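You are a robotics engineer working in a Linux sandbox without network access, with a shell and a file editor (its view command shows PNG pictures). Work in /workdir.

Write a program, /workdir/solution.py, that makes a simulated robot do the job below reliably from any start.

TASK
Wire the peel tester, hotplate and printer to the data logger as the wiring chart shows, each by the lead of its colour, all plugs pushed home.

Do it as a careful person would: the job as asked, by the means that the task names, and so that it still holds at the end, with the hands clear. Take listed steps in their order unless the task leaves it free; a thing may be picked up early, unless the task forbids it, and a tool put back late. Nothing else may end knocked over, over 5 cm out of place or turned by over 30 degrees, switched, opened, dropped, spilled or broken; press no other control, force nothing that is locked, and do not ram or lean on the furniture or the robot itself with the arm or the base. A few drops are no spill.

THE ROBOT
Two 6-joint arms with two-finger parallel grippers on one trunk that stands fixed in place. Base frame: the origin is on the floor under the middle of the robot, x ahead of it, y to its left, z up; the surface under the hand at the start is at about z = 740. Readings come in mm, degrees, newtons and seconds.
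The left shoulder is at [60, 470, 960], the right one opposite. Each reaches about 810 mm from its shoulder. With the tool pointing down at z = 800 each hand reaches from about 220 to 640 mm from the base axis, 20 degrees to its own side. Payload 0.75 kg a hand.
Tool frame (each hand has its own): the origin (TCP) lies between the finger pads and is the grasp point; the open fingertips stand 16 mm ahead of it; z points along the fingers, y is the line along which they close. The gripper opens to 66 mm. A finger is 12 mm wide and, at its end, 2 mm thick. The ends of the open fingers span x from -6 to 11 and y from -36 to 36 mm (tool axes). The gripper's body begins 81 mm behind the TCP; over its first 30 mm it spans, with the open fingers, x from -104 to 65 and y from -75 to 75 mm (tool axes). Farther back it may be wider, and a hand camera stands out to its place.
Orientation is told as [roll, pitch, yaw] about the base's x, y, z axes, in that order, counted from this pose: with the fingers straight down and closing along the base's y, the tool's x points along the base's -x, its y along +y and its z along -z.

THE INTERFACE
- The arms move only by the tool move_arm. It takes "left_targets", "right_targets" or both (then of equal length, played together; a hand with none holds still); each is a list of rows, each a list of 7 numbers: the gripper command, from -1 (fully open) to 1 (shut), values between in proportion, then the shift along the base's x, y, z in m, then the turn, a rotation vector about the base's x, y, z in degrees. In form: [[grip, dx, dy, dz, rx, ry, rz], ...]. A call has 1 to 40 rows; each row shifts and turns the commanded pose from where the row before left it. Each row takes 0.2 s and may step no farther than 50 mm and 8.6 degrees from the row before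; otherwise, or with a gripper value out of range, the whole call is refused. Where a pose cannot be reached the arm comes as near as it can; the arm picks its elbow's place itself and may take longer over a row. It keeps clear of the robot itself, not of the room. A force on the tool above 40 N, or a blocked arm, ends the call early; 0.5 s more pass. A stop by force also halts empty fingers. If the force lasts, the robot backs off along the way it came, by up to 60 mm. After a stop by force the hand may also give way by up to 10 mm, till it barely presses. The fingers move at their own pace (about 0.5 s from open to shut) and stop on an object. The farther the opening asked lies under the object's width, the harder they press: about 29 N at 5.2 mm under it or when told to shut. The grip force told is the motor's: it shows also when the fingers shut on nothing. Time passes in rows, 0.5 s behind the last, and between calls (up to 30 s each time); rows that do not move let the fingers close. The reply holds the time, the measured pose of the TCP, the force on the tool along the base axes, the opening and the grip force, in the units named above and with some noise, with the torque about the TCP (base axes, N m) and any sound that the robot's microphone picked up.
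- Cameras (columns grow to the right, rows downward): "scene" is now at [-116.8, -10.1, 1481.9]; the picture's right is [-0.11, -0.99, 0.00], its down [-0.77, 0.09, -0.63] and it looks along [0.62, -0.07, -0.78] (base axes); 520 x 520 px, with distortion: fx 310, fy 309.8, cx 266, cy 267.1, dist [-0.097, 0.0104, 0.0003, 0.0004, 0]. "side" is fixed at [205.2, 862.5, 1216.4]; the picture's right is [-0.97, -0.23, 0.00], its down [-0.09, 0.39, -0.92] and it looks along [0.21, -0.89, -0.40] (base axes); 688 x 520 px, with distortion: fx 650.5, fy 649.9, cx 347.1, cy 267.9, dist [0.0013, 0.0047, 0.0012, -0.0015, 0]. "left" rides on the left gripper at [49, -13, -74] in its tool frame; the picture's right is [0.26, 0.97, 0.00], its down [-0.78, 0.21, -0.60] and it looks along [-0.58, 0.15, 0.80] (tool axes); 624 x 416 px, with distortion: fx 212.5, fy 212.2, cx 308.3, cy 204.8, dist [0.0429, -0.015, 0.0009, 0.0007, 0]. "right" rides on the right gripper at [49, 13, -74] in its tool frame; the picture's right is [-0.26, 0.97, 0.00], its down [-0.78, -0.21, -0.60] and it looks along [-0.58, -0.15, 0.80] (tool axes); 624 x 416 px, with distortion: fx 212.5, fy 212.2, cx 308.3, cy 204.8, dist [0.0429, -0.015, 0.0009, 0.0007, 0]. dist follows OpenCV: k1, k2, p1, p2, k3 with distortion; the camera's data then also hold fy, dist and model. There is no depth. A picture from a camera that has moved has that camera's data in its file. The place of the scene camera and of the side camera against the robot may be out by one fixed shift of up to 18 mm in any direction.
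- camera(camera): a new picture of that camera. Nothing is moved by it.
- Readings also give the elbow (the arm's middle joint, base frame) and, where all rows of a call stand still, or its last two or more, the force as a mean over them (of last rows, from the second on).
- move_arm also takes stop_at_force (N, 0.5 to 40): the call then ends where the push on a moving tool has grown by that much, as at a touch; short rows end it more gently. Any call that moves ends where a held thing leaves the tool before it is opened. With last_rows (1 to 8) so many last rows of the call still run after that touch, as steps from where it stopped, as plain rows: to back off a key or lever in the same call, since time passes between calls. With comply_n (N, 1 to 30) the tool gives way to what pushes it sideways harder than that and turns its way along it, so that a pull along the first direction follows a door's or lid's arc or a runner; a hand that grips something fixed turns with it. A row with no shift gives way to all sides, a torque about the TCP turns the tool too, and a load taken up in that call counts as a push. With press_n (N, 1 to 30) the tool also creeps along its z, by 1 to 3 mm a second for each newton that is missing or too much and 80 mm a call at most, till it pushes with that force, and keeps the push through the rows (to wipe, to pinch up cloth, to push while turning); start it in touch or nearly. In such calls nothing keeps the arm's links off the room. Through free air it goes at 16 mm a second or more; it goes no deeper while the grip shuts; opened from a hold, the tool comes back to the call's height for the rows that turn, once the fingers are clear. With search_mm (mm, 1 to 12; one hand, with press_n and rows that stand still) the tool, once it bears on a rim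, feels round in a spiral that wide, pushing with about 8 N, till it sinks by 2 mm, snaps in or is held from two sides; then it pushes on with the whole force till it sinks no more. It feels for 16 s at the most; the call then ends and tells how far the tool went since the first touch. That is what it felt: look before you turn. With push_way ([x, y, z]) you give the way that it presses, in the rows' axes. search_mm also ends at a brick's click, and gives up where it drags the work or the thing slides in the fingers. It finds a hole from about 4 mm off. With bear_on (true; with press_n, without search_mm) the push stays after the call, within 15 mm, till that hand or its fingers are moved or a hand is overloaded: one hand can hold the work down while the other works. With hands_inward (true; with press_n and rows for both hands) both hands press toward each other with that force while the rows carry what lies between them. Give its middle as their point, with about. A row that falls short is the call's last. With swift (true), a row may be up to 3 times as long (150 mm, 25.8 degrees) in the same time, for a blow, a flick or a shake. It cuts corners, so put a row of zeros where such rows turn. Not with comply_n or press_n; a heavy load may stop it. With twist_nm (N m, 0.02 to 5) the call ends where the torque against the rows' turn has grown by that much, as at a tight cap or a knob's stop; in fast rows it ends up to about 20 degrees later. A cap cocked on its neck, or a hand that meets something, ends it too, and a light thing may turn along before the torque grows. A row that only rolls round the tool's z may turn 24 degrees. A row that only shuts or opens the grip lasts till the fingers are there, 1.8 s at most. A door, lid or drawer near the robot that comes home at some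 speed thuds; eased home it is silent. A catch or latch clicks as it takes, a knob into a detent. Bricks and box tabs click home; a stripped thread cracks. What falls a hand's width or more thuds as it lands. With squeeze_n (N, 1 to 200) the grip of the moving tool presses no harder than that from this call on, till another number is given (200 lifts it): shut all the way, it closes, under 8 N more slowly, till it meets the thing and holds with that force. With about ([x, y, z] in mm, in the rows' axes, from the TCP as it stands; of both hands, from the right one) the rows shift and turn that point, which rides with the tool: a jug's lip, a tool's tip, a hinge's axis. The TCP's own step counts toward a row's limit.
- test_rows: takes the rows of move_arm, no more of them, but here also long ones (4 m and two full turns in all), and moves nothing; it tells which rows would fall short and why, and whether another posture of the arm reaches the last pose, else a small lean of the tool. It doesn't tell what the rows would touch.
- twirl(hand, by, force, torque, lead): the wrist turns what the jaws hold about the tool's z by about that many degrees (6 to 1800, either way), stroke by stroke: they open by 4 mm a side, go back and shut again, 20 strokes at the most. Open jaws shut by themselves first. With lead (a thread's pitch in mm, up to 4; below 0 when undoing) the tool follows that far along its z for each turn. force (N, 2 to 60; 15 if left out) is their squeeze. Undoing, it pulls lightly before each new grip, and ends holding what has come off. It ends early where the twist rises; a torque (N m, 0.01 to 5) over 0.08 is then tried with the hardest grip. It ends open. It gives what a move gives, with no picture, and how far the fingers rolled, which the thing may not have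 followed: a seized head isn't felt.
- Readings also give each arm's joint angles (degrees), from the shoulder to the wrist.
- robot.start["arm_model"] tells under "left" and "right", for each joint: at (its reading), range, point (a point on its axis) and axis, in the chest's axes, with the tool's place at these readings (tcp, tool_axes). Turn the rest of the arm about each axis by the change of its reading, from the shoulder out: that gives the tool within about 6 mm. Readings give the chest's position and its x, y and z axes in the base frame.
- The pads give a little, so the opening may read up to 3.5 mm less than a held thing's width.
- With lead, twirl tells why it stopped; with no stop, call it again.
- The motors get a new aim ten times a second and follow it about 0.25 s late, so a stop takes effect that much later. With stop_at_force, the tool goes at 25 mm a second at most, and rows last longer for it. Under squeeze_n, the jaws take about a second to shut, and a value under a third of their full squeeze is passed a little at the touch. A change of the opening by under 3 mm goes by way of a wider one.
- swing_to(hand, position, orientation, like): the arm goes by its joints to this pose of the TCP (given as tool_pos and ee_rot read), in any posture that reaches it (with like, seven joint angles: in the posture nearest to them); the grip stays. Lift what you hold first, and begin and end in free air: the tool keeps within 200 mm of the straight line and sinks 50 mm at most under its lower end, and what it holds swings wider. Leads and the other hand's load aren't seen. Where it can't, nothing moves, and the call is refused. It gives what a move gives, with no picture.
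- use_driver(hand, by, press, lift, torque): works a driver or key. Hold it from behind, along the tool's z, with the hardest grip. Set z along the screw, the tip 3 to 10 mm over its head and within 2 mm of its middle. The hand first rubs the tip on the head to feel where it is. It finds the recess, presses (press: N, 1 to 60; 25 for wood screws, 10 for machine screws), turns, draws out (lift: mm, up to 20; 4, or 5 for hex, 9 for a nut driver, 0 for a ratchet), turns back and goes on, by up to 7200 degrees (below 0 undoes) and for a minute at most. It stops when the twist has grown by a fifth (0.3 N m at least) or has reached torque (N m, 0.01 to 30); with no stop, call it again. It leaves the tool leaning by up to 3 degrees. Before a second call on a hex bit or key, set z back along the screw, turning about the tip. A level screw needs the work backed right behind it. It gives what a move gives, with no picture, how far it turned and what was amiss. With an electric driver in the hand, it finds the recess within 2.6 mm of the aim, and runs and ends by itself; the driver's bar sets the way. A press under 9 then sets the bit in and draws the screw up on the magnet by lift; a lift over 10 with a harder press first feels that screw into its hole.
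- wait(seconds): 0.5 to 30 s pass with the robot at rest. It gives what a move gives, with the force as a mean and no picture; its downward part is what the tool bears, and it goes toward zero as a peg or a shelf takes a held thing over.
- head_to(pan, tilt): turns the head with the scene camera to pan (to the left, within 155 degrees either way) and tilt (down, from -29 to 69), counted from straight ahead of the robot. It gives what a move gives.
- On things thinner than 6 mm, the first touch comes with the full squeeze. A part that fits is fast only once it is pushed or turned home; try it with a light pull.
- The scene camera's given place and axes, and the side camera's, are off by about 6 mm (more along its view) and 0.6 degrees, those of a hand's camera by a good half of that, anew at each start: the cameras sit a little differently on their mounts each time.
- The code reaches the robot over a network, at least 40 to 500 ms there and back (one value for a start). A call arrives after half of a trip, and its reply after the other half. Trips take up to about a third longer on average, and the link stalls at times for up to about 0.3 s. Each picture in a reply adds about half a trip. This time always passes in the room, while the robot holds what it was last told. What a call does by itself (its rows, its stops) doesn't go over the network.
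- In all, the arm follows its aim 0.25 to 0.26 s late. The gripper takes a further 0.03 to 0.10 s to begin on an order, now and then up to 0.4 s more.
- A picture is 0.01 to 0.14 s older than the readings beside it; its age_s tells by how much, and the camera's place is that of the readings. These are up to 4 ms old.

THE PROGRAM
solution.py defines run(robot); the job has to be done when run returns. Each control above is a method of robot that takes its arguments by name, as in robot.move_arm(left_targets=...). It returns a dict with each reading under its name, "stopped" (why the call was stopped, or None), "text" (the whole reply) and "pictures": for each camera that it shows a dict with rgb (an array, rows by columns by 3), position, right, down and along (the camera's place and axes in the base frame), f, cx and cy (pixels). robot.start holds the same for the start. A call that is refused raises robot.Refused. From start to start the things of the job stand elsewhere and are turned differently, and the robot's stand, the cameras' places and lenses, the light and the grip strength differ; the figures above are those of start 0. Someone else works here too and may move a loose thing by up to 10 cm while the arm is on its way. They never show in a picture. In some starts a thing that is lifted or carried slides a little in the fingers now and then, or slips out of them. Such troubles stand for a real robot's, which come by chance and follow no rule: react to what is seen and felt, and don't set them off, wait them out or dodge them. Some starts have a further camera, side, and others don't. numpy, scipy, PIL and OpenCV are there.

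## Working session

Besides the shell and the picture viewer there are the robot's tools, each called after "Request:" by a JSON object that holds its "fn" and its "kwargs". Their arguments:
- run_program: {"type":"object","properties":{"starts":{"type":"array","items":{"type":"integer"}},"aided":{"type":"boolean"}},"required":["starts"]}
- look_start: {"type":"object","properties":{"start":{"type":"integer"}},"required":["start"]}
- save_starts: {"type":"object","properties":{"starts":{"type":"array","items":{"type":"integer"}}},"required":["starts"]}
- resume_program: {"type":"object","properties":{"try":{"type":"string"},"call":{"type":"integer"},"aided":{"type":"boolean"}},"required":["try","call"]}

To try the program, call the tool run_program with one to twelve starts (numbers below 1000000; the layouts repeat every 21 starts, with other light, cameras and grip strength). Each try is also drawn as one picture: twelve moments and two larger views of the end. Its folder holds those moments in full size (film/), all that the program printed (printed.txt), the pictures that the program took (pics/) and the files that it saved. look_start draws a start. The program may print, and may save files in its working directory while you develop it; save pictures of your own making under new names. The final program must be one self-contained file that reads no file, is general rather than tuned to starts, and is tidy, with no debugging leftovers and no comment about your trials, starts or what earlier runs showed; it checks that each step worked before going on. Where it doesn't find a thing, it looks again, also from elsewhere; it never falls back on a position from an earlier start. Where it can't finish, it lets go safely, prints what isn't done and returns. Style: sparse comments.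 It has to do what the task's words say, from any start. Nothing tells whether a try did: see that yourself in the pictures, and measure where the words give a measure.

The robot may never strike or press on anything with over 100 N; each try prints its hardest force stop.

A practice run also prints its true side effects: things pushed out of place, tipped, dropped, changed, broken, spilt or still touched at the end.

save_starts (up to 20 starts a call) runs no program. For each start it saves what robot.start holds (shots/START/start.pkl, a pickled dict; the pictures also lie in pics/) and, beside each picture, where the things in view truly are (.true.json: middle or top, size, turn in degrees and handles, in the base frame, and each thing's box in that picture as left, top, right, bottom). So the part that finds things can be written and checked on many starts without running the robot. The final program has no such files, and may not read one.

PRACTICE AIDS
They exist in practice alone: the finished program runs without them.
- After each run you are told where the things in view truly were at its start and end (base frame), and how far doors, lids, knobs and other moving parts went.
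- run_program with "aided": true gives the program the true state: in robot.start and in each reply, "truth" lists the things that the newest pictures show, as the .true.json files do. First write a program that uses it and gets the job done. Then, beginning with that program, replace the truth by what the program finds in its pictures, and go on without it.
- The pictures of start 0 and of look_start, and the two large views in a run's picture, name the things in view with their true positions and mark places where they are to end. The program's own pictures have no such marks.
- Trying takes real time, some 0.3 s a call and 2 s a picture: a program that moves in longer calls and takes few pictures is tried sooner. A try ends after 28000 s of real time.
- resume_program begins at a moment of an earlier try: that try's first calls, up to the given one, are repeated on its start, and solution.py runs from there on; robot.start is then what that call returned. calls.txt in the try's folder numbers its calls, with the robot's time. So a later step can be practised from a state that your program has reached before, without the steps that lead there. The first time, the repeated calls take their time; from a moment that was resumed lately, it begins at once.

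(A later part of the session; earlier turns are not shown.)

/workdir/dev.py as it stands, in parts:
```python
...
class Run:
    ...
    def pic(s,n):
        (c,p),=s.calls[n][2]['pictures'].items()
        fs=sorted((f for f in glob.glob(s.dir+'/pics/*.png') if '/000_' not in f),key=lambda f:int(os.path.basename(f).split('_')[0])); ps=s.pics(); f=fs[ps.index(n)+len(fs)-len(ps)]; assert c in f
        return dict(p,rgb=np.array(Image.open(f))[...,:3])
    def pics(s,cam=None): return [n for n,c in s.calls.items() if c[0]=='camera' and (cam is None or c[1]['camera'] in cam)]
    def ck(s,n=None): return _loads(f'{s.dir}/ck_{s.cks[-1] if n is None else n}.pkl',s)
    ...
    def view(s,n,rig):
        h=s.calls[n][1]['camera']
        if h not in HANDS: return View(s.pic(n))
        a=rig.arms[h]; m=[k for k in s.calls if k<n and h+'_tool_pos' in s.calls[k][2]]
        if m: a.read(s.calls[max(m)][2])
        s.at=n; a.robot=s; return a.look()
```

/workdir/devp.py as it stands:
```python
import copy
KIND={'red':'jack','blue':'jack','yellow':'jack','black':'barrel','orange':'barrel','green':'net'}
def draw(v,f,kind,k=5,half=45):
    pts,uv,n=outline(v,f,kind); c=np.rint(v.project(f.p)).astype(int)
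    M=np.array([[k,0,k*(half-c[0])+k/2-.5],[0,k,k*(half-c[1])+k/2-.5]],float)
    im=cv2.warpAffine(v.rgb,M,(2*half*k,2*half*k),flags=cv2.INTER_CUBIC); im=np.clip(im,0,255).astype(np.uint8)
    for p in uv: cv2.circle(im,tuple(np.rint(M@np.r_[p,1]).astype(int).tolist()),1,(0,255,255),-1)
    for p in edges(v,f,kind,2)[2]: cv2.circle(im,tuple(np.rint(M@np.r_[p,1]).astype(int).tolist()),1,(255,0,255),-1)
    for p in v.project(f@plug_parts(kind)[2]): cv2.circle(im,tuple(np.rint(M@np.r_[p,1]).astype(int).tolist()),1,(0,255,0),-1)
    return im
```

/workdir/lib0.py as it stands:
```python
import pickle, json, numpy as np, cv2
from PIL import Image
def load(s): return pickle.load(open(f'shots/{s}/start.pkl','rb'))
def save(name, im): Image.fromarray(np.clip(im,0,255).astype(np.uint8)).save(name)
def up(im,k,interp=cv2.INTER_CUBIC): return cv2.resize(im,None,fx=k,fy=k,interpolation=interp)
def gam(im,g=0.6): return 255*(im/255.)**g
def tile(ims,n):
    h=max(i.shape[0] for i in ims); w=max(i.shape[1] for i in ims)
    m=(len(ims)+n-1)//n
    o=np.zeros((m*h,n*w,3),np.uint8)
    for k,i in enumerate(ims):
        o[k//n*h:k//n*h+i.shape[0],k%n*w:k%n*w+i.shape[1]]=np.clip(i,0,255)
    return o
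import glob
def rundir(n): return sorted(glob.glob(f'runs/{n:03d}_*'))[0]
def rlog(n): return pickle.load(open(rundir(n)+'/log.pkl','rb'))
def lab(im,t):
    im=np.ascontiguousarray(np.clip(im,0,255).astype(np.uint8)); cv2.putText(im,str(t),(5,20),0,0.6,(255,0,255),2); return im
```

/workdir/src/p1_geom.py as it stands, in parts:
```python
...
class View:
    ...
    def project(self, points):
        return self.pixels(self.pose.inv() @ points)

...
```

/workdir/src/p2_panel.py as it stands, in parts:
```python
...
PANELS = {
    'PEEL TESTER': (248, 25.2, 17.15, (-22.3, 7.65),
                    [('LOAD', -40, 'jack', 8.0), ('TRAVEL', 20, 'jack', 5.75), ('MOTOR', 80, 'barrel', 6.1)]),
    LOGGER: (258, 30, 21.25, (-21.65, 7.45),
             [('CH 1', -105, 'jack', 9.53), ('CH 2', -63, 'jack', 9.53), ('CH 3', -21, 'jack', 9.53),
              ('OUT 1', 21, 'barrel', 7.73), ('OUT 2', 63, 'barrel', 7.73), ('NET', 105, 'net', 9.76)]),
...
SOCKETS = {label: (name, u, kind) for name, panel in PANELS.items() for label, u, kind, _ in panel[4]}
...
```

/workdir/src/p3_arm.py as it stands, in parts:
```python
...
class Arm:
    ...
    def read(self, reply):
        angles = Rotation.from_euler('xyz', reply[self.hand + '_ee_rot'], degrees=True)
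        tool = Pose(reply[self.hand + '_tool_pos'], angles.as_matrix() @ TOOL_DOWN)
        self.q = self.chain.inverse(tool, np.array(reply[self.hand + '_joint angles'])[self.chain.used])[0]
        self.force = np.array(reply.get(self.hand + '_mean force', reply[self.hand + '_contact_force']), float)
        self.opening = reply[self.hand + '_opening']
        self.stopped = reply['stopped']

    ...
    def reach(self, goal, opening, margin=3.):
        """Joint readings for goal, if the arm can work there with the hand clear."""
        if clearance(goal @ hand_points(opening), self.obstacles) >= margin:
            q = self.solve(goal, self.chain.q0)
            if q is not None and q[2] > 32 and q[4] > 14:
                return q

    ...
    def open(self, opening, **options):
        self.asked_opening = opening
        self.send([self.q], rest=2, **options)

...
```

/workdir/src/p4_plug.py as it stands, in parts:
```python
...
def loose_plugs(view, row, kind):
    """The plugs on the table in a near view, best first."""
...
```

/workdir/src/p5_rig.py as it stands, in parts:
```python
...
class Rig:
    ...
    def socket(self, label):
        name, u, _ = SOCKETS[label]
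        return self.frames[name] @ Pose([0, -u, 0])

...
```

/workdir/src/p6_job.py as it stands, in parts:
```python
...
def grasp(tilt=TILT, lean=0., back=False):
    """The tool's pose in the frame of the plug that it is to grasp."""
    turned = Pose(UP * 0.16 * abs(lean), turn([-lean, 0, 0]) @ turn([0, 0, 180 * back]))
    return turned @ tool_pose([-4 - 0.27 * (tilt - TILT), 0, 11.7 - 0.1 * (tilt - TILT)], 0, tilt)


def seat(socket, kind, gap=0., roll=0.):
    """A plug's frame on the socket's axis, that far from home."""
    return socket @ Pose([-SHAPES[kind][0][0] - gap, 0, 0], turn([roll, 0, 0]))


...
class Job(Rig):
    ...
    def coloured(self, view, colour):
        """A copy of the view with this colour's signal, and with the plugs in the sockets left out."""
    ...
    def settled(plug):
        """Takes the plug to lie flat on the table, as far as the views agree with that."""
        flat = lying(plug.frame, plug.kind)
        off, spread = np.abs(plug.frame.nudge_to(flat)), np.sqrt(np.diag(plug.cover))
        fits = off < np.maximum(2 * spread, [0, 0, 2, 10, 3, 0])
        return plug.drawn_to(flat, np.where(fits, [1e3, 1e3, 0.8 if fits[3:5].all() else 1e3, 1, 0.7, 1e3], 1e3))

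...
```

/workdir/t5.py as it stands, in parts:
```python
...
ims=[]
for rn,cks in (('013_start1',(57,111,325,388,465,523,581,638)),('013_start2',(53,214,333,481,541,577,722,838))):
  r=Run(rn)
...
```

```bash
cd /workdir && python3 - <<'E'
exec(open('dev.py').read())
r=Run('013_start2'); ps=[n for n in r.pics() if 160<n<245]; print([(n,r.calls[n][1]['camera']) for n in ps])
sel=[n for n in ps if n>=200][:8]
save('v/a.png',tile([lab(cv2.resize(r.pic(n)['rgb'],(624,416)) if r.calls[n][1]['camera']!='scene' else cv2.resize(r.pic(n)['rgb'][190:390,110:410],(624,416),interpolation=cv2.INTER_CUBIC),n) for n in sel],2))
E
./lg 013_start2 | sed -n '/^\[200\]/,/^\[240\]/p'
```

```text
[(162, 'left'), (165, 'right'), (167, 'right'), (170, 'left'), (172, 'left'), (174, 'scene'), (176, 'left'), (178, 'left'), (181, 'right'), (184, 'left'), (186, 'left'), (188, 'scene'), (190, 'left'), (192, 'left'), (195, 'right'), (197, 'right'), (200, 'left'), (202, 'left'), (208, 'left'), (211, 'left'), (214, 'left'), (234, 'left'), (241, 'scene'), (243, 'left')]
[200] plugs [([446. , 209. , 745.4], [ -3., -4., 114.], 0.98)), ([483. , 225.5, 745.6], [ 0., 3., 113.], 0.71))]
[200] way left MOTOR [445.98 209.05 745.37] [ 0. -7. 0.]
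[202] above [443.59 206.85 746.49] [ 1.78 -0.33 0.01] [0.61 0.13 0.97 2.65 0.76 0.42] 0.53
[206] down [ 0.17 -0.45 0.32] 7 9 [ 0.7 -0.6 1.4]
[208] hold 11.60 [ 0.56 1.53 12.77] [-0.36 1.53 -0.57 0.12 0.1 0.06] [0.46 0.3 0.6 1.44 0.84 0.6 ] 0.20
[214] slip? [-1.04 -1.01] [ 0.03 0.17 -0.91 -0.27 -0.96 0.41] 0.46
[214] socket 2 [-0.79 -0.44 0.48 -0.03 0. -0.02]
[214] checkpoint insert MOTOR
[233] push True [-2. 1.16 -0.07] 0.8/0 2.1/-0 3.1/1 3.9/2 4.3/4 5.2/6 5.6/8 7.1/10 7.2/11 7.1/13 7.4/16 8.7/18 10.7/19! 11.8/20 [11.92 0.01 -1.68] [-0.8 3.9 5.4]
[234] after [ 0.45 0.38 -2.11] 0.40
[236] checkpoint black ['OUT 1']
[237] TROUBLE the left arm was stopped: stopped in row 5 (left hand): the force on the tool passed its limit at 40 N (the readings are from after the stop); the commanded pose is now the measured one
[239] checkpoint black ['OUT 1']
[243] plugs []
[245] plugs []
[248] plugs []
[250] plugs []
[251] TROUBLE the right arm was stopped: stopped in row 11 (right hand): the force on the tool passed its limit at 40 N (the readings are from after the stop); the commanded pose is now the measured one
[253] checkpoint black ['OUT 1']
[257] plugs []
[259] plugs []
[262] plugs []
[264] plugs []
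[267] plugs []
[270] plugs []
[272] plugs []
[274] plugs []
[276] plugs []
[278] plugs []
[280] plugs []
[282] plugs []
[284] plugs []
[286] plugs []
[288] plugs []
[290] plugs []
[292] plugs []
[295] plugs []
[297] plugs []
[299] plugs []
[301] plugs [([480.9, 223.8, 746. ], [ 4., 3., 114.], 0.94))]
[301] way left None [480.88 223.78 746.04] [-16. -2.98 0.42]
[304] above [480.82 223.93 745.89] [ 0.31 1.05 -0. ] [0.5 0.11 0.88 1.75 2.06 0.35] 0.62
[307] down [-0.47 1.47 -0.28] 7 7 [-2.4 0.5 1.1]
[309] hold 11.90 [-1.15 1.43 16.13] [-0.36 1.43 -0.38 0.12 0.23 -0.33] [0.38 0.17 0.57 1.35 0.93 0.46] 0.47
[310] put down [414.11 351.22 746.5 ] 0.35
[311] TROUBLE the left arm was stopped: stopped in row 22 (left hand): the force on the tool passed its limit at 40 N (the readings are from after the stop); the commanded pose is now the measured one
[312] put down [414.11 351.22 746.5 ] 0.35
[316] checkpoint orange ['HEATER', 'OUT 2']
[320] plugs [([ 420.7, -271.3, 745.8], [ 4., -4., -111.], 1.0)), ([ 458.5, -286.4, 745.3], [ -1., 4., -111.], 1.0))]
[320] way right HEATER [ 420.69 -271.3 745.75] [ 0. -15. 0.]
[322] above [ 419.66 -271.1 746.07] [ 2.85 0.17 -0. ] [0.59 0.18 0.76 1.76 0.68 0.3 ] 1.00
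[325] down [ 0.1 -0.46 0.68] 7 5 [-4.1 -2.1 3.2]
[327] hold 12.20 [-1.57 0.43 11.86] [ 0.19 0.43 -0.03 -0.16 0.07 0.2 ] [0.49 0.12 0.5 1.09 0.77 0.32] 0.98
[333] slip? [-0.01 0.33] [ 0.53 -0.08 -0.44 0.02 -0.18 -0.11] 0.92
[333] socket 3 [-0.73 0.33 -0.35 0. 0.01 0. ]
[333] checkpoint insert HEATER
[347] push True [-2.86 0.11 0.12] -0.6/0 0.9/0 2.5/1 3.3/2 4.7/4 5.2/5 6.8/7 9.4/8! 9.8/8 [10.08 0.02 -0.1 ] [-6.3 -1.3 12.4]
[348] after [ 0.42 -0.01 -1.2 ] 0.97
[350] checkpoint orange ['OUT 2']
[354] plugs [([ 459.2, -287.2, 745.1], [ 3., -0., -105.], 0.87))]
[354] way right OUT 2 [ 459.17 -287.23 745.06] [ 0. -7. 0.]
[354] TROUBLE the right arm has no way there
[354] checkpoint orange ['OUT 2']
[358] plugs [([ 459.1, -287.2, 745.1], [ 3., 1., -104.], 0.87))]
[358] way right OUT 2 [ 459.12 -287.19 745.07] [ 0. -7. 0.]
[358] TROUBLE the right arm has no way there
[358] checkpoint orange ['OUT 2']
[362] plugs [([ 459.3, -286.9, 745.1], [ 4., 1., -104.], 0.87))]
[362] way right OUT 2 [ 459.3 -286.88 745.06] [ 0. -7. 0.]
[362] TROUBLE the right arm has no way there
[362] checkpoint orange ['OUT 2']
[366] plugs [([ 459. , -287. , 745.1], [ 2., 1., -105.], 0.87))]
[366] way right OUT 2 [ 458.97 -287.04 745.13] [ 0. -7. 0.]
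[366] TROUBLE the right arm has no way there
[366] checkpoint orange ['OUT 2']
[370] plugs [([ 459.1, -287.3, 745.2], [ 4., 1., -104.], 0.85))]
[370] way right OUT 2 [ 459.14 -287.28 745.18] [ 0. -7. 0.]
[370] TROUBLE the right arm has no way there
[370] checkpoint orange ['OUT 2']
[374] plugs [([ 458.9, -287.2, 745.4], [ 3., 0., -104.], 0.86))]
[374] way right OUT 2 [ 458.92 -287.16 745.35] [ 0. -7. 0.]
[374] TROUBLE the right arm has no way there
[374] checkpoint green ['DATA', 'NET']
[378] plugs [([ 423.4, -384.1, 749.1], [ -0., -2., -80.], 1.0)), ([ 462.5, -376.7, 748.1], [ 1., -2., -80.], 0.83))]
[378] way right DATA [ 423.41 -384.15 749.12] [ 0. -15. 0.]
[380] above [ 424.1 -382.4 747.27] [ 0.01 -0.76 0. ] [0.59 0.15 0.84 2. 0.82 0.33] 1.00
[383] down [-0.6 -0.12 -1.16] 7 5 [-2.4 -0.6 2.1]
[385] hold 14.90 [-0.58 0.47 12.64] [-0.12 0.47 0.83 -0.42 -0.39 0.61] [0.47 0.12 0.51 1.17 0.78 0.36] 0.97
[391] slip? [1.06 1.15] [ 0.24 0.02 0.51 -0.13 -0.02 0.06] 0.78
[391] socket 1 [-0.17 -0.12 -0.31 0. -0. -0. ]
[391] checkpoint insert DATA
[406] push True [-2.3 -0.52 0.66] -0.9/0 -0.6/1 1.6/3 4.0/4 5.3/4 5.9/5 7.0/7 8.6/8 10.7/9! 11.0/9 [11. 0.71 0.03] [-7.6 -0.2 11.5]
[407] after [ 0.36 0.63 -2.3 ] 0.74
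[409] checkpoint green ['NET']
[413] plugs [([ 511.6, -429.5, 748. ], [ -1., -0., -75.], 0.78))]
[415] plugs [([ 511. , -429.4, 747.3], [ 1., -0., -74.], 0.89))]
[417] plugs []
[419] plugs []
[421] plugs [([ 510.8, -429.1, 747.5], [ -0., 0., -73.], 0.85))]
[423] plugs []
[425] plugs []
[427] plugs []
[429] plugs []
[431] plugs []
[433] plugs []
[435] plugs []
[437] plugs []
[439] plugs []
[441] plugs []
[443] plugs []
[445] plugs []
[448] plugs []
[450] plugs []
[452] plugs []
[454] plugs []
[456] plugs []
[458] plugs []
[460] plugs []
[462] plugs []
[464] plugs []
[464] checkpoint yellow ['CH 3', 'PROBE']
[468] plugs [([311.5, 286.5, 745.9], [ -7., -4., 108.], 1.0)), ([334.8, 312.8, 746.9], [ 5., 11., 101.], 0.99))]
[468] way left CH 3 [311.49 286.52 745.89] [ 0. -15. 0.]
[470] above [311.28 285.28 745.34] [-1.48 -0.85 -0.01] [0.61 0.11 0.83 1.69 0.78 0.28] 1.00
[473] down [-0.02 -0.54 -1.66] 7 7 [-4.6 4. 8.1]
[475] hold 10.90 [ 0.53 1.25 14.04] [-0.34 1.25 -0.34 -0. 0.06 0.08] [0.49 0.12 0.51 1.15 0.79 0.3 ] 0.93
[481] slip? [ 0.34 -1.34] [-0.99 0.03 0.61 -0.51 -1.98 0.15] 0.97
[481] socket 7 [-0.22 -0.4 -0.57 -0.01 0.1 0.21]
[481] checkpoint insert CH 3
[502] push True [-2.41 -0.29 0.08] 0.4/0 1.5/-0 2.1/1 3.2/3 4.4/4 4.9/6 7.6/8 8.0/7 8.8/10 9.3/11 9.3/13 9.7/16 10.4/18 12.8/20 14.8/20! 14.9/20 [14.62 -0.75 -1.18] [ 1.5 -2.8 2.6]
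[503] after [-0.81 0.79 -2.39] 0.97
[505] checkpoint yellow ['PROBE']
[509] plugs [([337. , 312.2, 746.2], [ -9., -5., 106.], 1.0))]
[509] way left None [336.97 312.22 746.18] [ 0. -15. 0.]
[511] above [337.22 311.41 745.69] [-1.77 -0.57 -0.01] [0.63 0.12 0.83 1.79 0.78 0.29] 0.97
[515] down [ 0.33 -0.2 -1.19] 7 7 [-6.5 5. 11. ]
[517] hold 10.90 [ 0.28 1.28 13.67] [-0.45 1.28 -0.39 -0.29 -0.03 0.58] [0.52 0.12 0.52 1.2 0.81 0.34] 0.83
[518] put down [331.13 70.27 746. ] 0.33
[522] checkpoint yellow ['PROBE']
[526] plugs [([280.4, 109.9, 747.7], [-16., -13., 83.], 0.98))]
[526] way right PROBE [280.4 109.86 747.65] [ 5.99 -6.99 -0.37]
[529] above [282.22 110.23 747.96] [-19.25 -0.07 -0.01] [0.69 0.09 1.05 1.65 1.26 0.37] 1.00
[533] down [ 2.7 -0.63 2.34] 3.50 3.50 [-2.3 -5.5 4. ]
[535] hold 10.80 [ 0.17 0.08 11.78] [-0.2 0.08 0.09 -1.01 -0.04 0.07] [0.63 0.14 0.85 1.17 0.88 0.3 ] 1.00
[541] slip? [0.03 0.15] [ 0.03 0.1 0.09 -0.26 0.39 0.11] 0.99
[541] socket 2 [-0.42 0.25 -0.05 0.01 -0. 0. ]
[541] checkpoint insert PROBE
[557] push True [-1.99 -0.02 -0.13] 0.3/0 2.8/0 3.8/0 6.2/2 7.4/2 8.6/3 9.5/4 9.9/6 12.0/8 13.7/8! 13.9/9 [13.88 -0.08 -0.72] [-3.8 -1.4 8.8]
[558] after [ 0.11 0.24 -1.26] 1.00
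[560] checkpoint blue ['CH 1', 'TRAVEL']
[564] plugs [([ 354.7, -460.4, 746.7], [ 12., -13., -114.], 1.0)), ([ 390.8, -477.6, 746.4], [ -4., 10., -113.], 1.0))]
[564] way right CH 1 [ 390.77 -477.62 746.45] [ 0. -15. 0.]
[566] above [ 390.81 -477.3 745.99] [-1.79 0.19 0. ] [0.61 0.14 0.76 2.08 0.58 0.41] 0.91
[569] down [-0.03 0.3 -0.42] 7 7 [-1.6 0.4 1.9]
[571] hold 11.00 [-0.54 0.15 12.66] [ 0.1 0.15 0.04 -0.63 -0.29 -0.31] [0.5 0.11 0.52 1.15 0.76 0.3 ] 0.94
[577] slip? [-0.74 -0.73] [ 0.38 0.01 -0.92 -0.11 -1.11 0.06] 0.88
[577] socket 2 [ 0.02 0.42 -0.14 -0.12 0.01 0. ]
[577] checkpoint insert CH 1
[587] push False [-2.99 -0.24 -0.2 ] -0.4/0 -0.4/-0 -0.5/2 -0.3/5 -0.3/7 [ -0.71 -3.95 -10.8 ] [ 2.3 4.7 -2. ]
[588] after [-0.07 -0.51 -1. ] 0.89
[591] slip? [-0.81 -0.61] [ 0.18 0.03 -0.66 -0.21 -0.2 0.14] 0.89
[591] socket 2 [-0.05 0.26 -0.63 -0.11 0. 0. ]
[591] checkpoint insert CH 1
[601] push False [-2.21 -0.13 -0.18] 0.3/0 1.1/-0 1.2/2 1.3/4 1.4/6 [ 1.36 0.8 -1.98] [-0.2 0.6 2.8]
[602] after [ 0.07 -0.27 -2.03] 0.91
[605] slip? [ 0.06 -0.5 ] [ 0.04 0.05 -0.25 -0.4 -1.9 0.1 ] 0.88
[605] socket 3 [ 0.11 0.54 -0.24 -0.02 0. -0.02]
[605] checkpoint insert CH 1
[615] push False [-2.52 0.52 -0.29] -0.5/0 -0.3/1 -0.2/3 -0.1/5 -0.3/8 [ -0.72 -3.56 -10.69] [ 5.6 5.2 -1.8]
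[616] after [-0.24 -0.03 -2.16] 0.90
[619] slip? [-0.04 -0.5 ] [ 0.05 0.07 -0.28 -0.55 -1.73 0.21] 0.89
[619] socket 2 [ 0.19 0.45 -0.29 -0.12 0. -0. ]
[619] checkpoint insert CH 1
[629] push False [-2.86 -0.18 -0.37] -0.3/0 0.4/-0 0.6/2 0.5/4 0.7/7 [-0.04 -0.21 -5.75] [-2. -0.1 -0.2]
[630] after [-0.12 0.45 -5.43] 0.98
[633] slip? [ 1.57 -0.14] [ 0.02 0.09 0.3 -0.25 -4.88 -0.04] 0.90
[633] socket 2 [-0.02 0.3 -0.33 -0.1 0. 0. ]
[633] checkpoint insert CH 1
[650] push False [-2.32 0.01 0.17] -0.2/0 1.3/0 1.8/1 3.1/3 3.0/5 3.4/7 3.6/9 3.8/12 3.9/14 4.0/16 4.9/19 5.0/20 [ 5.3 1.44 -0.44] [ 7.5 8.6 -1.5]
[651] after [-0.32 0.46 -1.62] 0.91
[655] slip? [ 0.19 -0.16] [-0.31 0.03 0.37 -0.11 -0.46 0.24] 0.91
[655] socket 2 [-0.03 0.34 -0.28 -0.12 0. 0. ]
[655] checkpoint insert CH 1
[665] push False [-2.18 -0.43 -0.64] -0.3/0 -0.0/1 0.0/3 0.1/5 0.2/8 [ -1.84 -6.03 -12.6 ] [-2. -2.1 -0.7]
[666] after [-0.46 0.41 -1.77] 0.94
[670] slip? [ 0.24 -0.32] [-0.25 -0.01 0.19 -0.2 -1.48 0.17] 0.90
[670] socket 2 [ 0.06 0.32 -0.38 -0.12 0. -0. ]
[670] checkpoint insert CH 1
[680] push False [-3.27 -0.15 0.1 ] -0.3/0 -0.3/-1 -0.2/2 -0.2/4 -0.3/7 [ -1.72 -3.24 -10.33] [-1.2 0.5 -0.4]
[681] after [-0.45 0.38 -2.12] 0.92
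[682] TROUBLE the blue plug did not go into CH 1
[683] put down [360.94 30.72 746. ] 0.34
[687] checkpoint blue ['CH 1', 'TRAVEL']
[691] plugs [([ 349.1, -365.1, 747. ], [ 11., -12., -95.], 0.99))]
[691] way right None [ 349.12 -365.05 746.98] [-15.69 0. 179.32]
[693] above [ 350.39 -364.54 746.95] [13.35 0.35 -0.04] [0.34 0.12 1.32 1.82 1.28 0.49] 0.99
[696] down [-0.29 -0.06 0.14] 7 7 [-1.9 -0.6 2.1]
[698] hold 10.90 [ 0.61 -0.2 15.72] [ 0.57 0.2 -1.36 0.68 -0.19 0.58] [0.33 0.15 1.1 1.25 0.91 0.34] 0.98
[699] put down [ 417.35 -208.95 746. ] 0.34
[703] checkpoint blue ['CH 1', 'TRAVEL']
[708] plugs [([368.9, 24.6, 748. ], [-11., 3., 29.], 1.0))]
[708] way left CH 1 [368.92 24.56 748.05] [ 0. -15. 0.]
[710] above [368.97 23.09 746.57] [-4.61 5.98 0.24] [0.72 0.21 0.85 1.75 0.88 0.3 ] 0.89
[714] down [ 0.57 -0.18 0.32] 7 7 [0.8 0.1 1.9]
[716] hold 10.60 [-0.94 1.24 11.45] [-0.5 1.24 0.54 1.23 -0.7 0.26] [0.68 0.13 0.72 1.13 0.99 0.31] 0.92
[722] slip? [ 1.66 -0.98] [-1.53 0.24 1.55 0.05 -3.12 0.19] 0.65
[722] socket 6 [-0.31 0.25 0.2 -0.04 -0.03 0.11]
[722] checkpoint insert CH 1
[731] push False [-2.76 -1.03 0.93] -1.8/0 -1.8/2 -1.6/4 -1.9/6 [ -3.02 6.22 -13.2 ] [ 5. -6.6 -1.8]
[732] after [ 0.13 -0.23 -0.68] 0.71
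[735] slip? [-0.19 0.2 ] [ 0.34 0.05 -0.39 0.03 0.03 -0.04] 0.73
[735] socket 7 [-0.29 0.14 0.36 -0.01 -0.02 0.16]
[735] checkpoint insert CH 1
[745] push False [-2.56 -0.18 -0.37] -1.3/0 -1.0/1 -0.9/3 -0.2/6 -0.1/8 [ 2.04 0.24 -0.28] [-1. 0. 2.4]
[746] after [ 0.05 0.05 -0.95] 0.63
[749] slip? [0.11 0.13] [ 0.2 0.11 -0.21 0.11 -0.54 0.06] 0.67
[749] socket 6 [-0.63 0.27 0.41 -0. -0.09 0.17]
[749] checkpoint insert CH 1
[758] push False [-1.46 -0.27 0.2 ] -1.5/0 -1.4/3 -1.2/5 -1.4/7 [ -2.9 5.56 -11.39] [ 3.8 -5.6 -0.5]
[759] after [ 0.05 -0.1 -0.75] 0.69
[762] slip? [0.18 0.08] [ 0.15 0.11 -0.16 0.22 -0.86 0. ] 0.72
[762] socket 6 [-0.58 0.08 0.4 -0.01 -0.03 0.15]
[762] checkpoint insert CH 1
[772] push False [-2.71 0.67 -0.31] -0.2/0 0.1/-0 -0.0/2 0.1/5 0.4/7 [-1.15 -0.19 -4.07] [-1.4 0.9 0. ]
[773] after [-0.44 0.49 -2.9 ] 0.66
[776] slip? [ 1.13 -0.57] [-0.39 0.09 0.38 0.12 -4.14 0.12] 0.64
[776] socket 7 [-0.28 0.02 0.5 -0.02 -0.06 0.15]
[776] checkpoint insert CH 1
[785] push False [-2.03 -0.92 0.32] -1.5/0 -1.5/2 -1.4/4 -1.3/7 [-2.82 2.93 -8.45] [ 4.2 -4.7 -0.7]
[786] after [-0.55 0.57 -3.2 ] 0.68
[789] slip? [ 1.07 -0.44] [-0.31 0.1 0.33 0.2 -3.79 0.06] 0.71
[789] socket 7 [-0.51 0.33 0.36 0. -0.02 0.2 ]
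[789] checkpoint insert CH 1
[799] push False [-2.99 -1.26 0.12] -1.2/0 -1.0/1 -1.0/3 -1.2/5 -0.3/8 [-1.3 1.78 -5.06] [ 3.4 -3.9 -0.9]
[800] after [-0.55 0.57 -2.99] 0.66
[803] slip? [ 1. -0.55] [-0.49 0.04 0.52 0.12 -3.3 -0.01] 0.71
[803] socket 7 [-0.34 0.33 0.43 -0.01 -0.06 0.16]
[803] checkpoint insert CH 1
[813] push False [-3.07 -0.19 0.46] -1.3/0 -1.4/1 -1.3/3 -1.4/6 -1.4/8 [ -2.07 6.8 -11.59] [ 4.5 -5.9 -2.3]
[814] after [-0.54 0.55 -3.15] 0.69
[815] TROUBLE the blue plug did not go into CH 1
[816] put down [360.68 70.6 746. ] 0.34
[820] checkpoint blue ['CH 1', 'TRAVEL']
[824] plugs [([ 420.8, -209.7, 746.6], [ 8., -3., -67.], 1.0))]
[824] way right CH 1 [ 420.83 -209.74 746.64] [ 0. -15. 0.]
[826] above [ 419.8 -209.12 745.86] [ 1.43 1.24 -0.02] [0.66 0.17 0.86 1.64 0.9 0.29] 0.95
[830] down [-0.74 -0.04 0.23] 7 7 [-2.7 -2.5 1.6]
[832] hold 11.00 [-0.71 0.04 11.9 ] [ 0.02 0.04 0.15 -1.09 -0.25 0.1 ] [0.51 0.11 0.53 1.15 0.81 0.31] 0.90
[838] slip? [-0.44 0.24] [ 0.99 0.09 -1.05 -0.1 -0.41 0.13] 0.92
[838] socket 2 [ 0.04 0.47 -0.17 -0.1 0. 0. ]
[838] checkpoint insert CH 1
[848] push False [-2.79 0.6 -0.98] -0.8/0 -0.4/0 -0.4/3 -0.3/5 0.1/8 [-1.04 -1.49 -7.36] [ 0.8 1.8 -0.7]
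[849] after [ 0.78 -0.83 -1.01] 0.99
[852] slip? [-0.34 0.15] [ 0.89 0.07 -0.96 -0.21 -0.74 0.1 ] 0.95
[852] socket 3 [ 0.15 0.47 -0.56 -0.05 0. -0.02]
[852] checkpoint insert CH 1
[862] push False [-3.53 0.58 -0.15] -1.0/0 -0.0/0 0.1/2 0.3/4 0.4/6 [ 0.03 1.48 -2.55] [2.8 3.6 1.5]
[863] after [ 0.76 -0.57 -2.66] 0.96
[866] slip? [0.45 0.31] [ 0.87 0.07 -0.68 -0.29 -2.31 0.06] 0.98
[866] socket 3 [ 0.01 0.65 -0.33 0. -0. -0.03]
[866] checkpoint insert CH 1
[876] push False [-2.29 0.02 -0.58] -0.2/0 0.4/0 0.3/2 0.5/5 0.4/7 [-1.19 -2.99 -7.25] [-1.9 -1.5 -0.9]
[877] after [ 0.57 -0.16 -4.07] 0.99
[880] slip? [1.2 0.45] [ 0.76 0.12 -0.3 -0.08 -3.64 0.06] 0.90
[880] socket 3 [-0.15 0.61 -0.37 -0.06 0.01 -0.01]
[880] checkpoint insert CH 1
[890] push False [-2.3 -0.63 0.18] -0.4/0 0.7/1 1.0/2 1.0/4 1.1/7 [ 0.36 0.38 -3.14] [-2.5 -2.2 1.5]
[891] after [ 0.7 -0.13 -4.93] 0.97
[894] slip? [1.56 0.46] [ 0.72 0.1 -0.18 -0.07 -4.52 -0.06] 0.91
[894] socket 2 [-0.37 0.38 -0.06 -0.11 0.01 0.01]
[894] checkpoint insert CH 1
[912] push False [-2.57 0.41 -0.36] 0.2/0 1.3/-0 2.4/1 2.8/3 3.0/5 4.3/7 4.2/8 4.2/11 4.7/13 4.6/15 6.4/18 6.4/19 6.6/21 [ 5.32 1.32 -0.28] [ 8.5 10.4 -2.2]
[913] after [-0.42 0.52 -1.06] 0.99
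[917] slip? [ 0. -0.09] [-0.08 0.01 0.04 -0.09 -0.3 0.22] 0.96
[917] socket 3 [-0.01 0.3 -0.65 -0.03 -0.01 -0.03]
[917] checkpoint insert CH 1
[935] push False [-2.03 0.2 -0.09] -0.0/0 0.5/0 2.8/3 3.1/3 3.0/5 3.2/7 6.4/10 6.2/9 6.4/12 6.7/14 7.5/16 7.8/18 9.5/20 [ 7.55 -0.35 -1.55] [-5. -3.1 -3.9]
[936] after [-0.35 0.18 -0.55] 0.95
[940] slip? [-0.58 -0.52] [-0.26 -0.02 -0.1 -0.26 0.37 0.2 ] 0.96
[940] socket 2 [ 0.51 0.49 -0.47 -0.15 -0. -0.01]
[940] checkpoint insert CH 1
[950] push False [-2.03 -0.17 -0.29] -0.3/0 -0.4/1 -0.3/3 -0.6/6 -0.5/9 [ -1.32 -3.52 -11.23] [8. 9.2 0. ]
[951] after [-0.36 -0.03 -0.02] 0.98
[952] TROUBLE the blue plug did not go into CH 1
[953] put down [361.07 -9.33 746. ] 0.34
[957] checkpoint blue ['CH 1', 'TRAVEL']
[961] plugs [([359.7, -10.8, 747. ], [-10., 0., -1.], 1.0))]
[961] way left CH 1 [359.73 -10.84 747.01] [ 5.97 -14.99 -0.79]
[964] above [360.15 -12.69 746.12] [-4.79 0.5 0.02] [0.76 0.12 0.92 1.51 1. 0.27] 1.00
[968] down [-1.17 0.55 -0.11] 7 7 [-2.3 3.2 3. ]
[970] hold 10.90 [ 0.57 1.29 12.77] [-0.01 1.29 0.35 0.92 -0.36 0.48] [0.53 0.11 0.56 1.12 0.82 0.31] 0.82
[976] slip? [ 0.67 -0.1 ] [-0.41 0.09 0.52 0.25 -1.08 -0.02] 0.75
[976] socket 7 [-0.56 0.12 0.31 -0.02 -0. 0.13]
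[976] checkpoint insert CH 1
[986] push False [-2.43 0.85 -0.14] -0.2/0 0.3/0 0.6/2 0.7/4 0.9/7 [ 0.3 -0.73 -2.17] [ 2.1 -4.9 3.2]
[987] after [-0.56 0.77 -2.63] 0.77
[990] slip? [1.07 0.06] [-0.35 0.06 0.64 -0.12 -1.63 0. ] 0.85
[990] socket 6 [-0.34 0.22 0.26 -0.01 -0.04 0.12]
[990] checkpoint insert CH 1
[1000] push False [-2.45 0.47 0.05] -0.6/0 -0.3/1 -0.1/3 0.0/5 0.1/8 [ 0.82 0.14 -2.56] [ 2.8 -3.9 1. ]
[1001] after [-0.51 0.81 -1.96] 0.78
[1004] slip? [1.1 0.12] [-0.44 0.06 0.76 0.23 -1.47 -0.04] 0.73
[1004] socket 7 [-0.65 0.15 0.42 -0.03 -0.04 0.13]
[1004] checkpoint insert CH 1
[1014] push False [-2.83 0.16 -0.59] -0.6/0 0.3/0 0.5/2 0.5/4 0.7/7 [ 0.7 -1.02 -1.65] [ 0.3 -3.7 6.2]
[1015] after [-0.69 1.18 -3.56] 0.85
[1018] slip? [ 2.16 -0.05] [-0.74 0.13 1.24 -0.07 -3.72 0.31] 0.72
[1018] socket 7 [-0.44 0.37 0.01 -0.01 -0. 0.15]
[1018] checkpoint insert CH 1
[1028] push False [-2.51 0.4 -0.32] -0.9/0 -0.6/1 -0.5/3 -0.1/5 -0.0/8 [-0.54 -1.95 -1.44] [ 0.7 -1.7 2.5]
[1029] after [-0.09 0.37 -2.38] 0.79
[1032] slip? [0.77 0.09] [ 0.07 -0.01 0.1 -0.1 -2.23 -0.01] 0.80
[1032] socket 7 [-0.3 0.11 0.24 -0.02 -0.06 0.14]
[1032] checkpoint insert CH 1
[1041] push False [-2.51 -0.41 0.18] -1.5/0 -1.4/1 -1.5/4 -1.4/6 [-2.31 2.39 -7.94] [ 3.6 -3.6 -1.6]
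[1042] after [-0.08 0.31 -2.08] 0.83
[1045] slip? [0.82 0.17] [ 0.13 0.02 0.07 -0.07 -2.32 -0.05] 0.80
[1045] socket 7 [-0.34 -0.17 0.55 -0.03 -0.04 0.15]
[1045] checkpoint insert CH 1
[1054] push False [-2.36 -0.36 0.94] -1.6/0 -1.5/2 -1.5/4 -1.4/7 [-1.63 2.86 -7.58] [ 4.6 -3.6 -1.1]
[1055] after [-0.22 0.49 -2.2 ] 0.77
[1058] slip? [0.83 0.24] [ 0.04 -0.05 0.24 -0.04 -1.81 -0.08] 0.76
[1058] socket 7 [-0.33 0.26 0.38 0.01 -0.07 0.16]
[1058] checkpoint insert CH 1
[1068] push False [-2.97 -0.16 -0.26] -1.6/0 -1.4/1 -1.3/3 -1.2/6 -1.3/8 [-1.58 3.43 -8.4 ] [ 2.9 -4.8 -0.7]
[1069] after [-0.08 0.32 -2.3 ] 0.83
[1070] TROUBLE the blue plug did not go into CH 1
[1071] put down [389.72 230.73 746. ] 0.34
[1075] checkpoint blue ['CH 1', 'TRAVEL']
[1079] plugs [([390.1, 229.2, 745.4], [ -1., -0., -10.], 1.0)), ([368.9, 139.9, 746.8], [ 7., -3., -70.], 0.99))]
[1079] way left CH 1 [368.88 139.95 746.83] [ 0. -15. 0.]
[1081] above [369.74 139.77 747.24] [ 1.2 5.11 -0.05] [0.82 0.1 0.95 1.78 0.9 0.39] 1.00
[1085] down [0.03 0.25 0.64] 7 7 [ 0.1 -0.8 2.1]
[1087] hold 10.80 [-0.38 1.22 11.31] [-0.46 1.22 0.26 1.31 -0.39 -0.24] [0.72 0.14 0.77 1.08 0.99 0.3 ] 0.92
[1093] slip? [0.16 0.3 ] [-0.01 -0.01 0.17 -0.32 0.45 -0.14] 0.89
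[1093] socket 7 [-0.48 0.11 0.36 -0.01 -0.07 0.12]
[1093] checkpoint insert CH 1
[1110] push True [-2.27 -0.29 -0.71] 0.0/0 0.5/0 2.3/2 2.8/3 5.7/5 6.5/5 7.3/6 8.0/8 8.3/10 9.9/12 12.0/13! 12.9/13 [13.12 -0.65 0.08] [-1. -0.7 8.9]
[1111] after [-0.14 0.41 -2.64] 0.81
[1113] checkpoint blue ['TRAVEL']
[1117] plugs [([394.7, 232.4, 746. ], [-12., 2., 14.], 0.99))]
[1117] way left TRAVEL [394.65 232.39 746.01] [ 5.99 -6.99 -0.37]
[1119] above [393.67 233.3 746.18] [-4.56 0.65 0.03] [0.55 0.13 0.98 1.81 0.78 0.29] 0.99
[1123] down [-0.66 -0.26 0.91] 7 7 [-0.2 0.2 5. ]
[1125] hold 10.90 [ 0.29 1.32 12.18] [ 0.08 1.32 0.43 1.32 0.06 -0.76] [0.42 0.11 0.56 1.14 0.83 0.31] 0.85
[1131] slip? [ 0.84 -0.28] [-0.48 0.07 0.66 0.46 -2.43 0.25] 0.75
[1131] socket 2 [-1.27 0.25 0.59 -0.01 0.01 -0.01]
[1131] checkpoint insert TRAVEL
[1149] push True [-1.65 -0.15 -0.2 ] 0.7/0 2.1/0 3.5/1 4.5/2 4.8/4 7.3/6 7.9/6 8.8/8 9.1/10 9.6/12 10.9/14 12.8/15! 14.2/16 [14.07 -0.34 -0.6 ] [-4.3 1.6 1.2]
[1150] after [-0.22 0.6 -3.3 ] 0.91
[1154] wall 2200.27 in calls 1932.34
```

View /workdir/v/a.png

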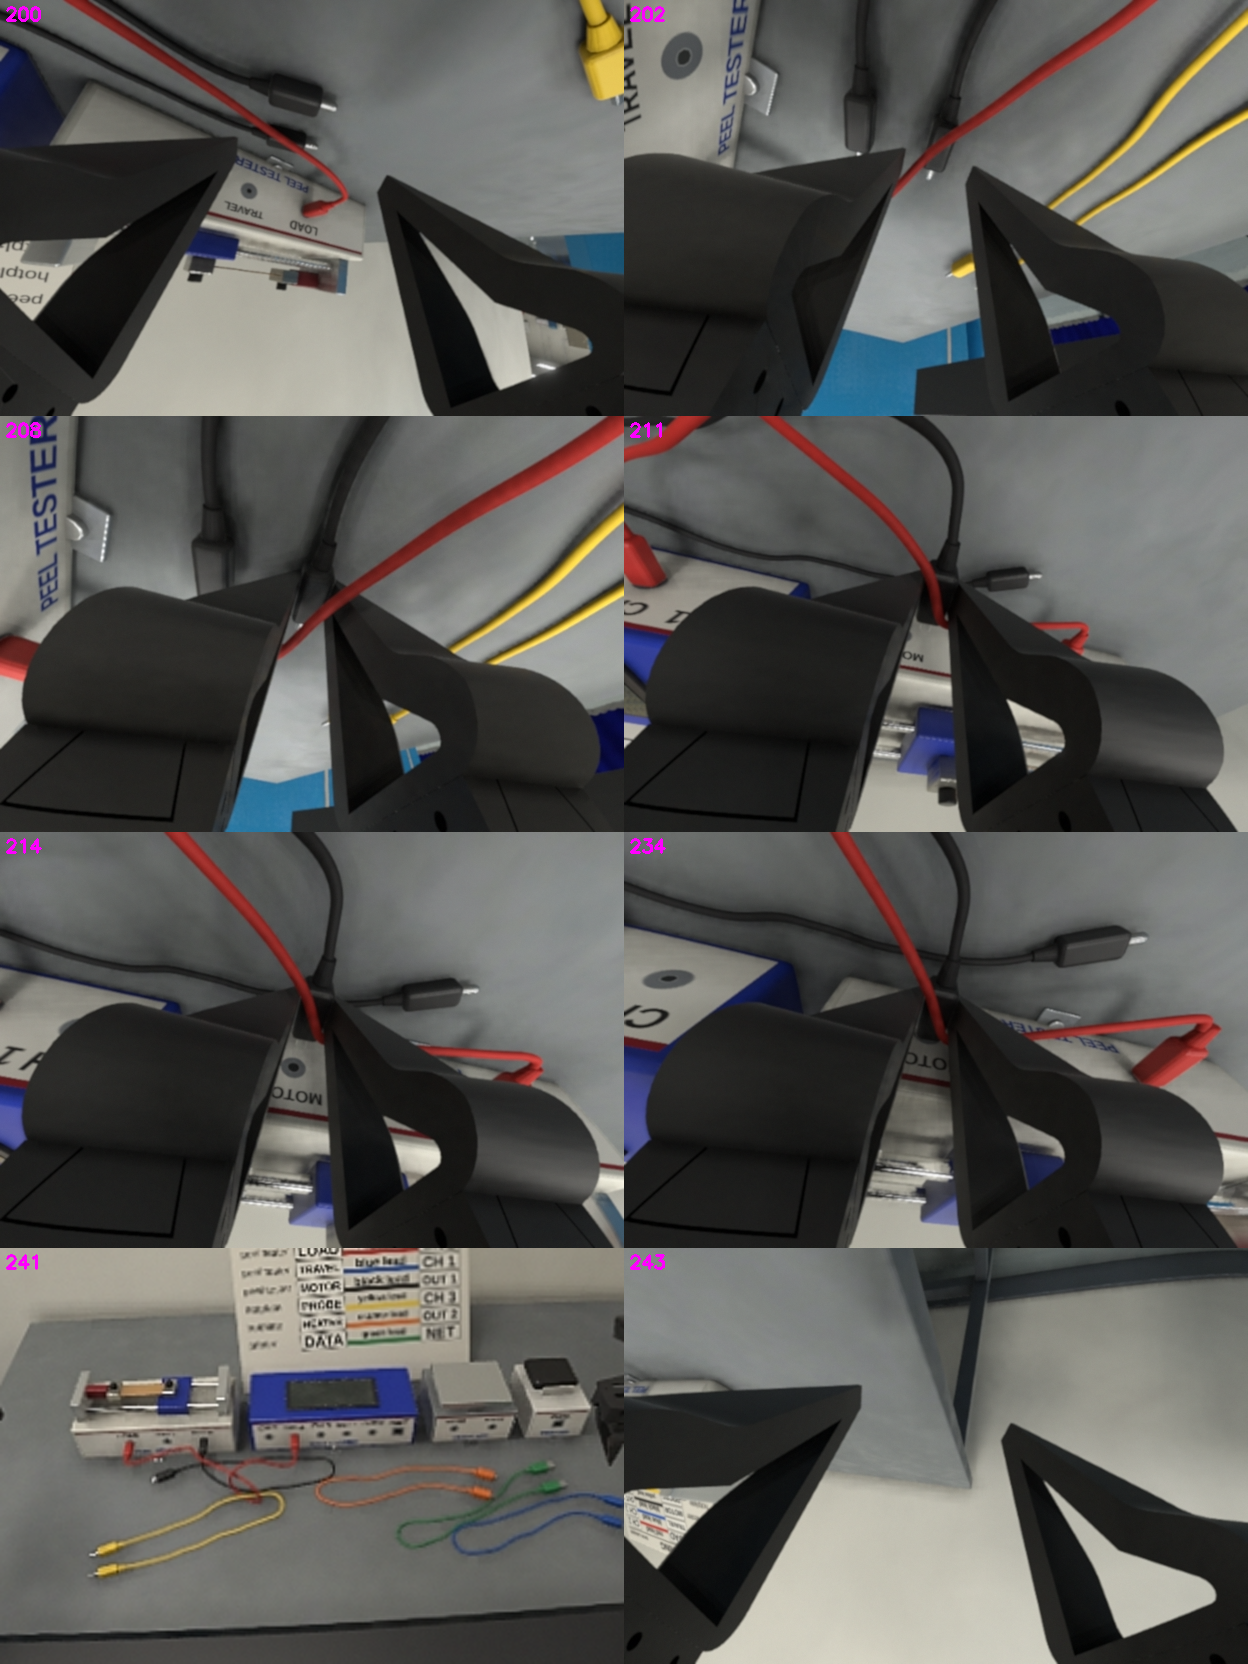

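```bash
cd /workdir && cat > t8.py <<'E'
exec(open('dev.py').read())
r=Run('013_start2'); job=r.ck(); job.obstacles={k:v for k,v in job.obstacles.items() if k in PANELS}
for h,labels in (('left',('TRAVEL','MOTOR','CH 1','CH 2','CH 3','OUT 1','OUT 2')),('right',('CH 1','CH 2','CH 3','OUT 1','OUT 2','NET','PROBE'))):
    a=job.arms[h]; a.obstacles=job.obstacles
    for l in labels:
        row=[]
        for tilt in (7,15,23):
            for roll in (0,14,28):
                q=a.reach(seat(job.socket(l),SOCKETS[l][2],-2,-a.side*roll)@grasp(tilt),22,1)
                row.append('  -' if q is None else '%3d'%q[2])
            row.append('|')
        print(h,l.ljust(6),job.socket(l).p[:2].round(),*row)
import json
for s in range(21):
    t=json.load(open(f'shots/{s}/pics/000_scene.true.json')); t=t if isinstance(t,list) else t.get('things',t)
    if s==0: print(t[1])
    print(s,' '.join('%s(%d,%d)'%(x['name'][:3],*x['middle'][:2]) for x in t if 'plug' in x['name']))
E
python3 t8.py
```

```text
left TRAVEL [529. 221.]  79  87   - |  87  95   - |  95 101   - |
left MOTOR  [529. 161.]  68  78   - |  76  86   - |  84  93   - |
left CH 1   [531.  57.]   -   -   - |  45  62   - |  55  70  81 |
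left CH 2   [531.  15.]   -   -   - |   -  48  64 |  36  57  71 |
left CH 3   [531. -27.]   -   -   - |   -   -  50 |   -  39  58 |
left OUT 1  [531. -69.]   -   -   - |   -   -   - |   -   -  40 |
left OUT 2  [ 532. -111.]   -   -   - |   -   -   - |   -   -   - |
right CH 1   [531.  57.]   -   -   - |   -   -  37 |   -   -  48 |
right CH 2   [531.  15.]   -   -   - |   -  34  55 |   -  47  63 |
right CH 3   [531. -27.]   -   -   - |   -  54  68 |  44  63  75 |
right OUT 1  [531. -69.]  37   -   - |  51  67  78 |  61  74  84 |
right OUT 2  [ 532. -111.]  54   -   - |  65  76  85 |  73  84  92 |
right NET    [ 532. -153.]  66   -   - |  75  84  92 |  82  91   - |
right PROBE  [ 532. -247.]  83  90   - |  91  97 102 |  98 104 108 |
{'name': 'red plug', 'centre': [358.0, 323.0, 746.0], 'size': [12.0, 12.0, 52.0], 'yaw': 11.0, 'tilt': 90, 'foot_top_z': [740.0, 752.0], 'box': [119, 307, 138, 314]}Traceback (most recent call last):
  File "/workdir/t8.py", line 17, in <module>
    print(s,' '.join('%s(%d,%d)'%(x['name'][:3],*x['middle'][:2]) for x in t if 'plug' in x['name']))
            ~~~~~~~~^^^^^^^^^^^^^^^^^^^^^^^^^^^^^^^^^^^^^^^^^^^^^^^^^^^^^^^^^^^^^^^^^^^^^^^^^^^^^^^^
  File "/workdir/t8.py", line 17, in <genexpr>
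    print(s,' '.join('%s(%d,%d)'%(x['name'][:3],*x['middle'][:2]) for x in t if 'plug' in x['name']))
                                                 ~^^^^^^^^^^
KeyError: 'middle'
```

```bash
cd /workdir && python3 - <<'E'
import json,numpy as np
for s in range(21):
    P={}
    for c in ('scene','left','right','side'):
        try: t=json.load(open(f'shots/{s}/pics/000_{c}.true.json'))
        except Exception: continue
        t=t if isinstance(t,list) else t.get('things',t)
        for x in t: P[(x['name'],tuple(x.get('centre',x.get('middle',[0,0]))[:2]))]=x
    if s==0: print(sorted({k[0] for k in P}))
    print(s,' '.join('%s(%d,%d)'%(k[0][:3],*k[1]) for k in sorted(P) if 'plug' in k[0]))
E
```

```text
['black lead', 'black plug', 'blue lead', 'blue plug', 'green lead', 'orange lead', 'orange plug', 'red lead', 'red plug', 'yellow lead', 'yellow plug']
0 bla(435,355) bla(476,341) blu(267,-365) blu(307,-357) ora(457,-335) ora(497,-338) red(358,323) red(391,336) yel(265,255) yel(304,263)
1 bla(457,306) bla(492,285) blu(273,-289) blu(313,-287) ora(460,-354) ora(499,-363) red(444,401) red(484,404) yel(339,355) yel(378,359)
2 bla(452,206) bla(488,223) blu(357,-463) blu(393,-480) ora(423,-272) ora(460,-288) red(446,347) red(483,333) yel(316,286) yel(353,287)
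3 bla(434,324) bla(474,319) blu(286,-212) blu(326,-214) ora(422,-214) ora(460,-205) red(416,209) red(455,215) yel(258,315) yel(297,319)
4 bla(435,407) bla(475,408) blu(294,-222) blu(332,-208) ora(463,-269) ora(492,-250) red(368,281) red(408,275) yel(311,439) yel(347,422)
5 bla(408,336) bla(446,297) blu(363,-383) blu(396,-361) ora(376,-155) ora(416,-156) red(325,390) red(365,386) yel(235,431) yel(275,428)
6 bla(426,219) bla(469,213) blu(258,-267) blu(298,-265) ora(430,-219) ora(469,-228) red(258,232) red(298,225) yel(312,306) yel(345,335)
7 bla(432,315) bla(471,308) blu(304,-125) blu(344,-119) ora(454,-248) ora(493,-258) red(390,449) red(426,467) yel(286,475) yel(325,465)
8 bla(438,269) bla(478,271) blu(277,-162) blu(315,-181) ora(458,-244) ora(496,-230) red(384,370) red(405,338) yel(260,367) yel(289,365)
9 bla(459,314) bla(499,309) blu(298,-212) blu(327,-239) ora(451,-313) ora(491,-319) red(441,413) red(479,399) yel(340,244) yel(380,246)
10 bla(449,246) bla(489,249) blu(284,-332) blu(324,-327) ora(459,-278) ora(497,-267) red(424,409) red(458,429) yel(341,424) yel(381,427)
11 bla(438,212) bla(474,195) blu(259,-181) blu(273,-182) ora(438,-321) ora(490,-286) red(353,342) red(393,338) yel(254,276) yel(294,276)
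12 bla(469,376) bla(508,381) blu(296,-235) blu(332,-252) ora(439,-369) ora(479,-367) red(361,265) red(396,285) yel(370,431) yel(404,410)
13 bla(461,303) bla(501,307) blu(267,-349) blu(309,-345) ora(460,-358) ora(494,-379) red(352,267) red(395,263) yel(377,374) yel(413,356)
14 bla(444,234) bla(483,240) blu(397,-505) blu(436,-497) ora(435,-316) ora(473,-303) red(425,311) red(465,313) yel(297,297) yel(337,298)
15 bla(451,294) bla(488,299) blu(274,-211) blu(313,-205) ora(437,-133) ora(475,-144) red(387,421) red(427,425) yel(266,361) yel(305,370)
16 bla(455,393) bla(495,393) blu(277,-226) blu(308,-259) ora(441,-292) ora(478,-277) red(354,253) red(393,245) yel(365,429) yel(399,407)
17 bla(388,236) bla(426,221) blu(298,-424) blu(338,-423) ora(364,-254) ora(404,-257) red(388,362) red(425,347) yel(206,225) yel(246,229)
18 bla(437,363) bla(476,370) blu(283,-225) blu(325,-224) ora(449,-377) ora(489,-369) red(347,200) red(386,208) yel(267,337) yel(304,350)
19 bla(468,375) bla(508,380) blu(277,-345) blu(316,-338) ora(459,-319) ora(497,-331) red(372,330) red(406,352) yel(285,254) yel(325,257)
20 bla(439,360) bla(475,343) blu(274,-146) blu(311,-163) ora(457,-183) ora(496,-190) red(455,461) red(494,471) yel(255,399) yel(295,397)
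```

```bash
cd /workdir && cat > t9.py <<'E'
exec(open('dev.py').read()); exec(open('devp.py').read())
ims=[]
for run,pairs in (('013_start1',((163,165),(201,203))),('013_start2',((170,172),(301,304)))):
    r=Run(run); job=r.ck(); job.plugged={}
    for a,b in pairs:
        v=job.coloured(r.view(a,job),'black'); p=loose_plugs(v,job.row,'barrel')[0]; p=job.settled(p)
        w=job.coloured(r.view(b,job),'black')
        ims.append(lab(draw(v,p.frame,'barrel',3,55),a))
        c=np.rint(w.project(p.frame.p)).astype(int); cut=lambda x: up(x[c[1]-55:c[1]+55,c[0]-55:c[0]+55],3)
        ims+= [lab(cut(w.rgb)*1.6,b), draw(w,p.frame,'barrel',3,55), cut(np.dstack([w.signal*w.free*150]*3))]
save('v/a.png',tile(ims,4))
E
python3 t9.py
```

```text
(no output)
```

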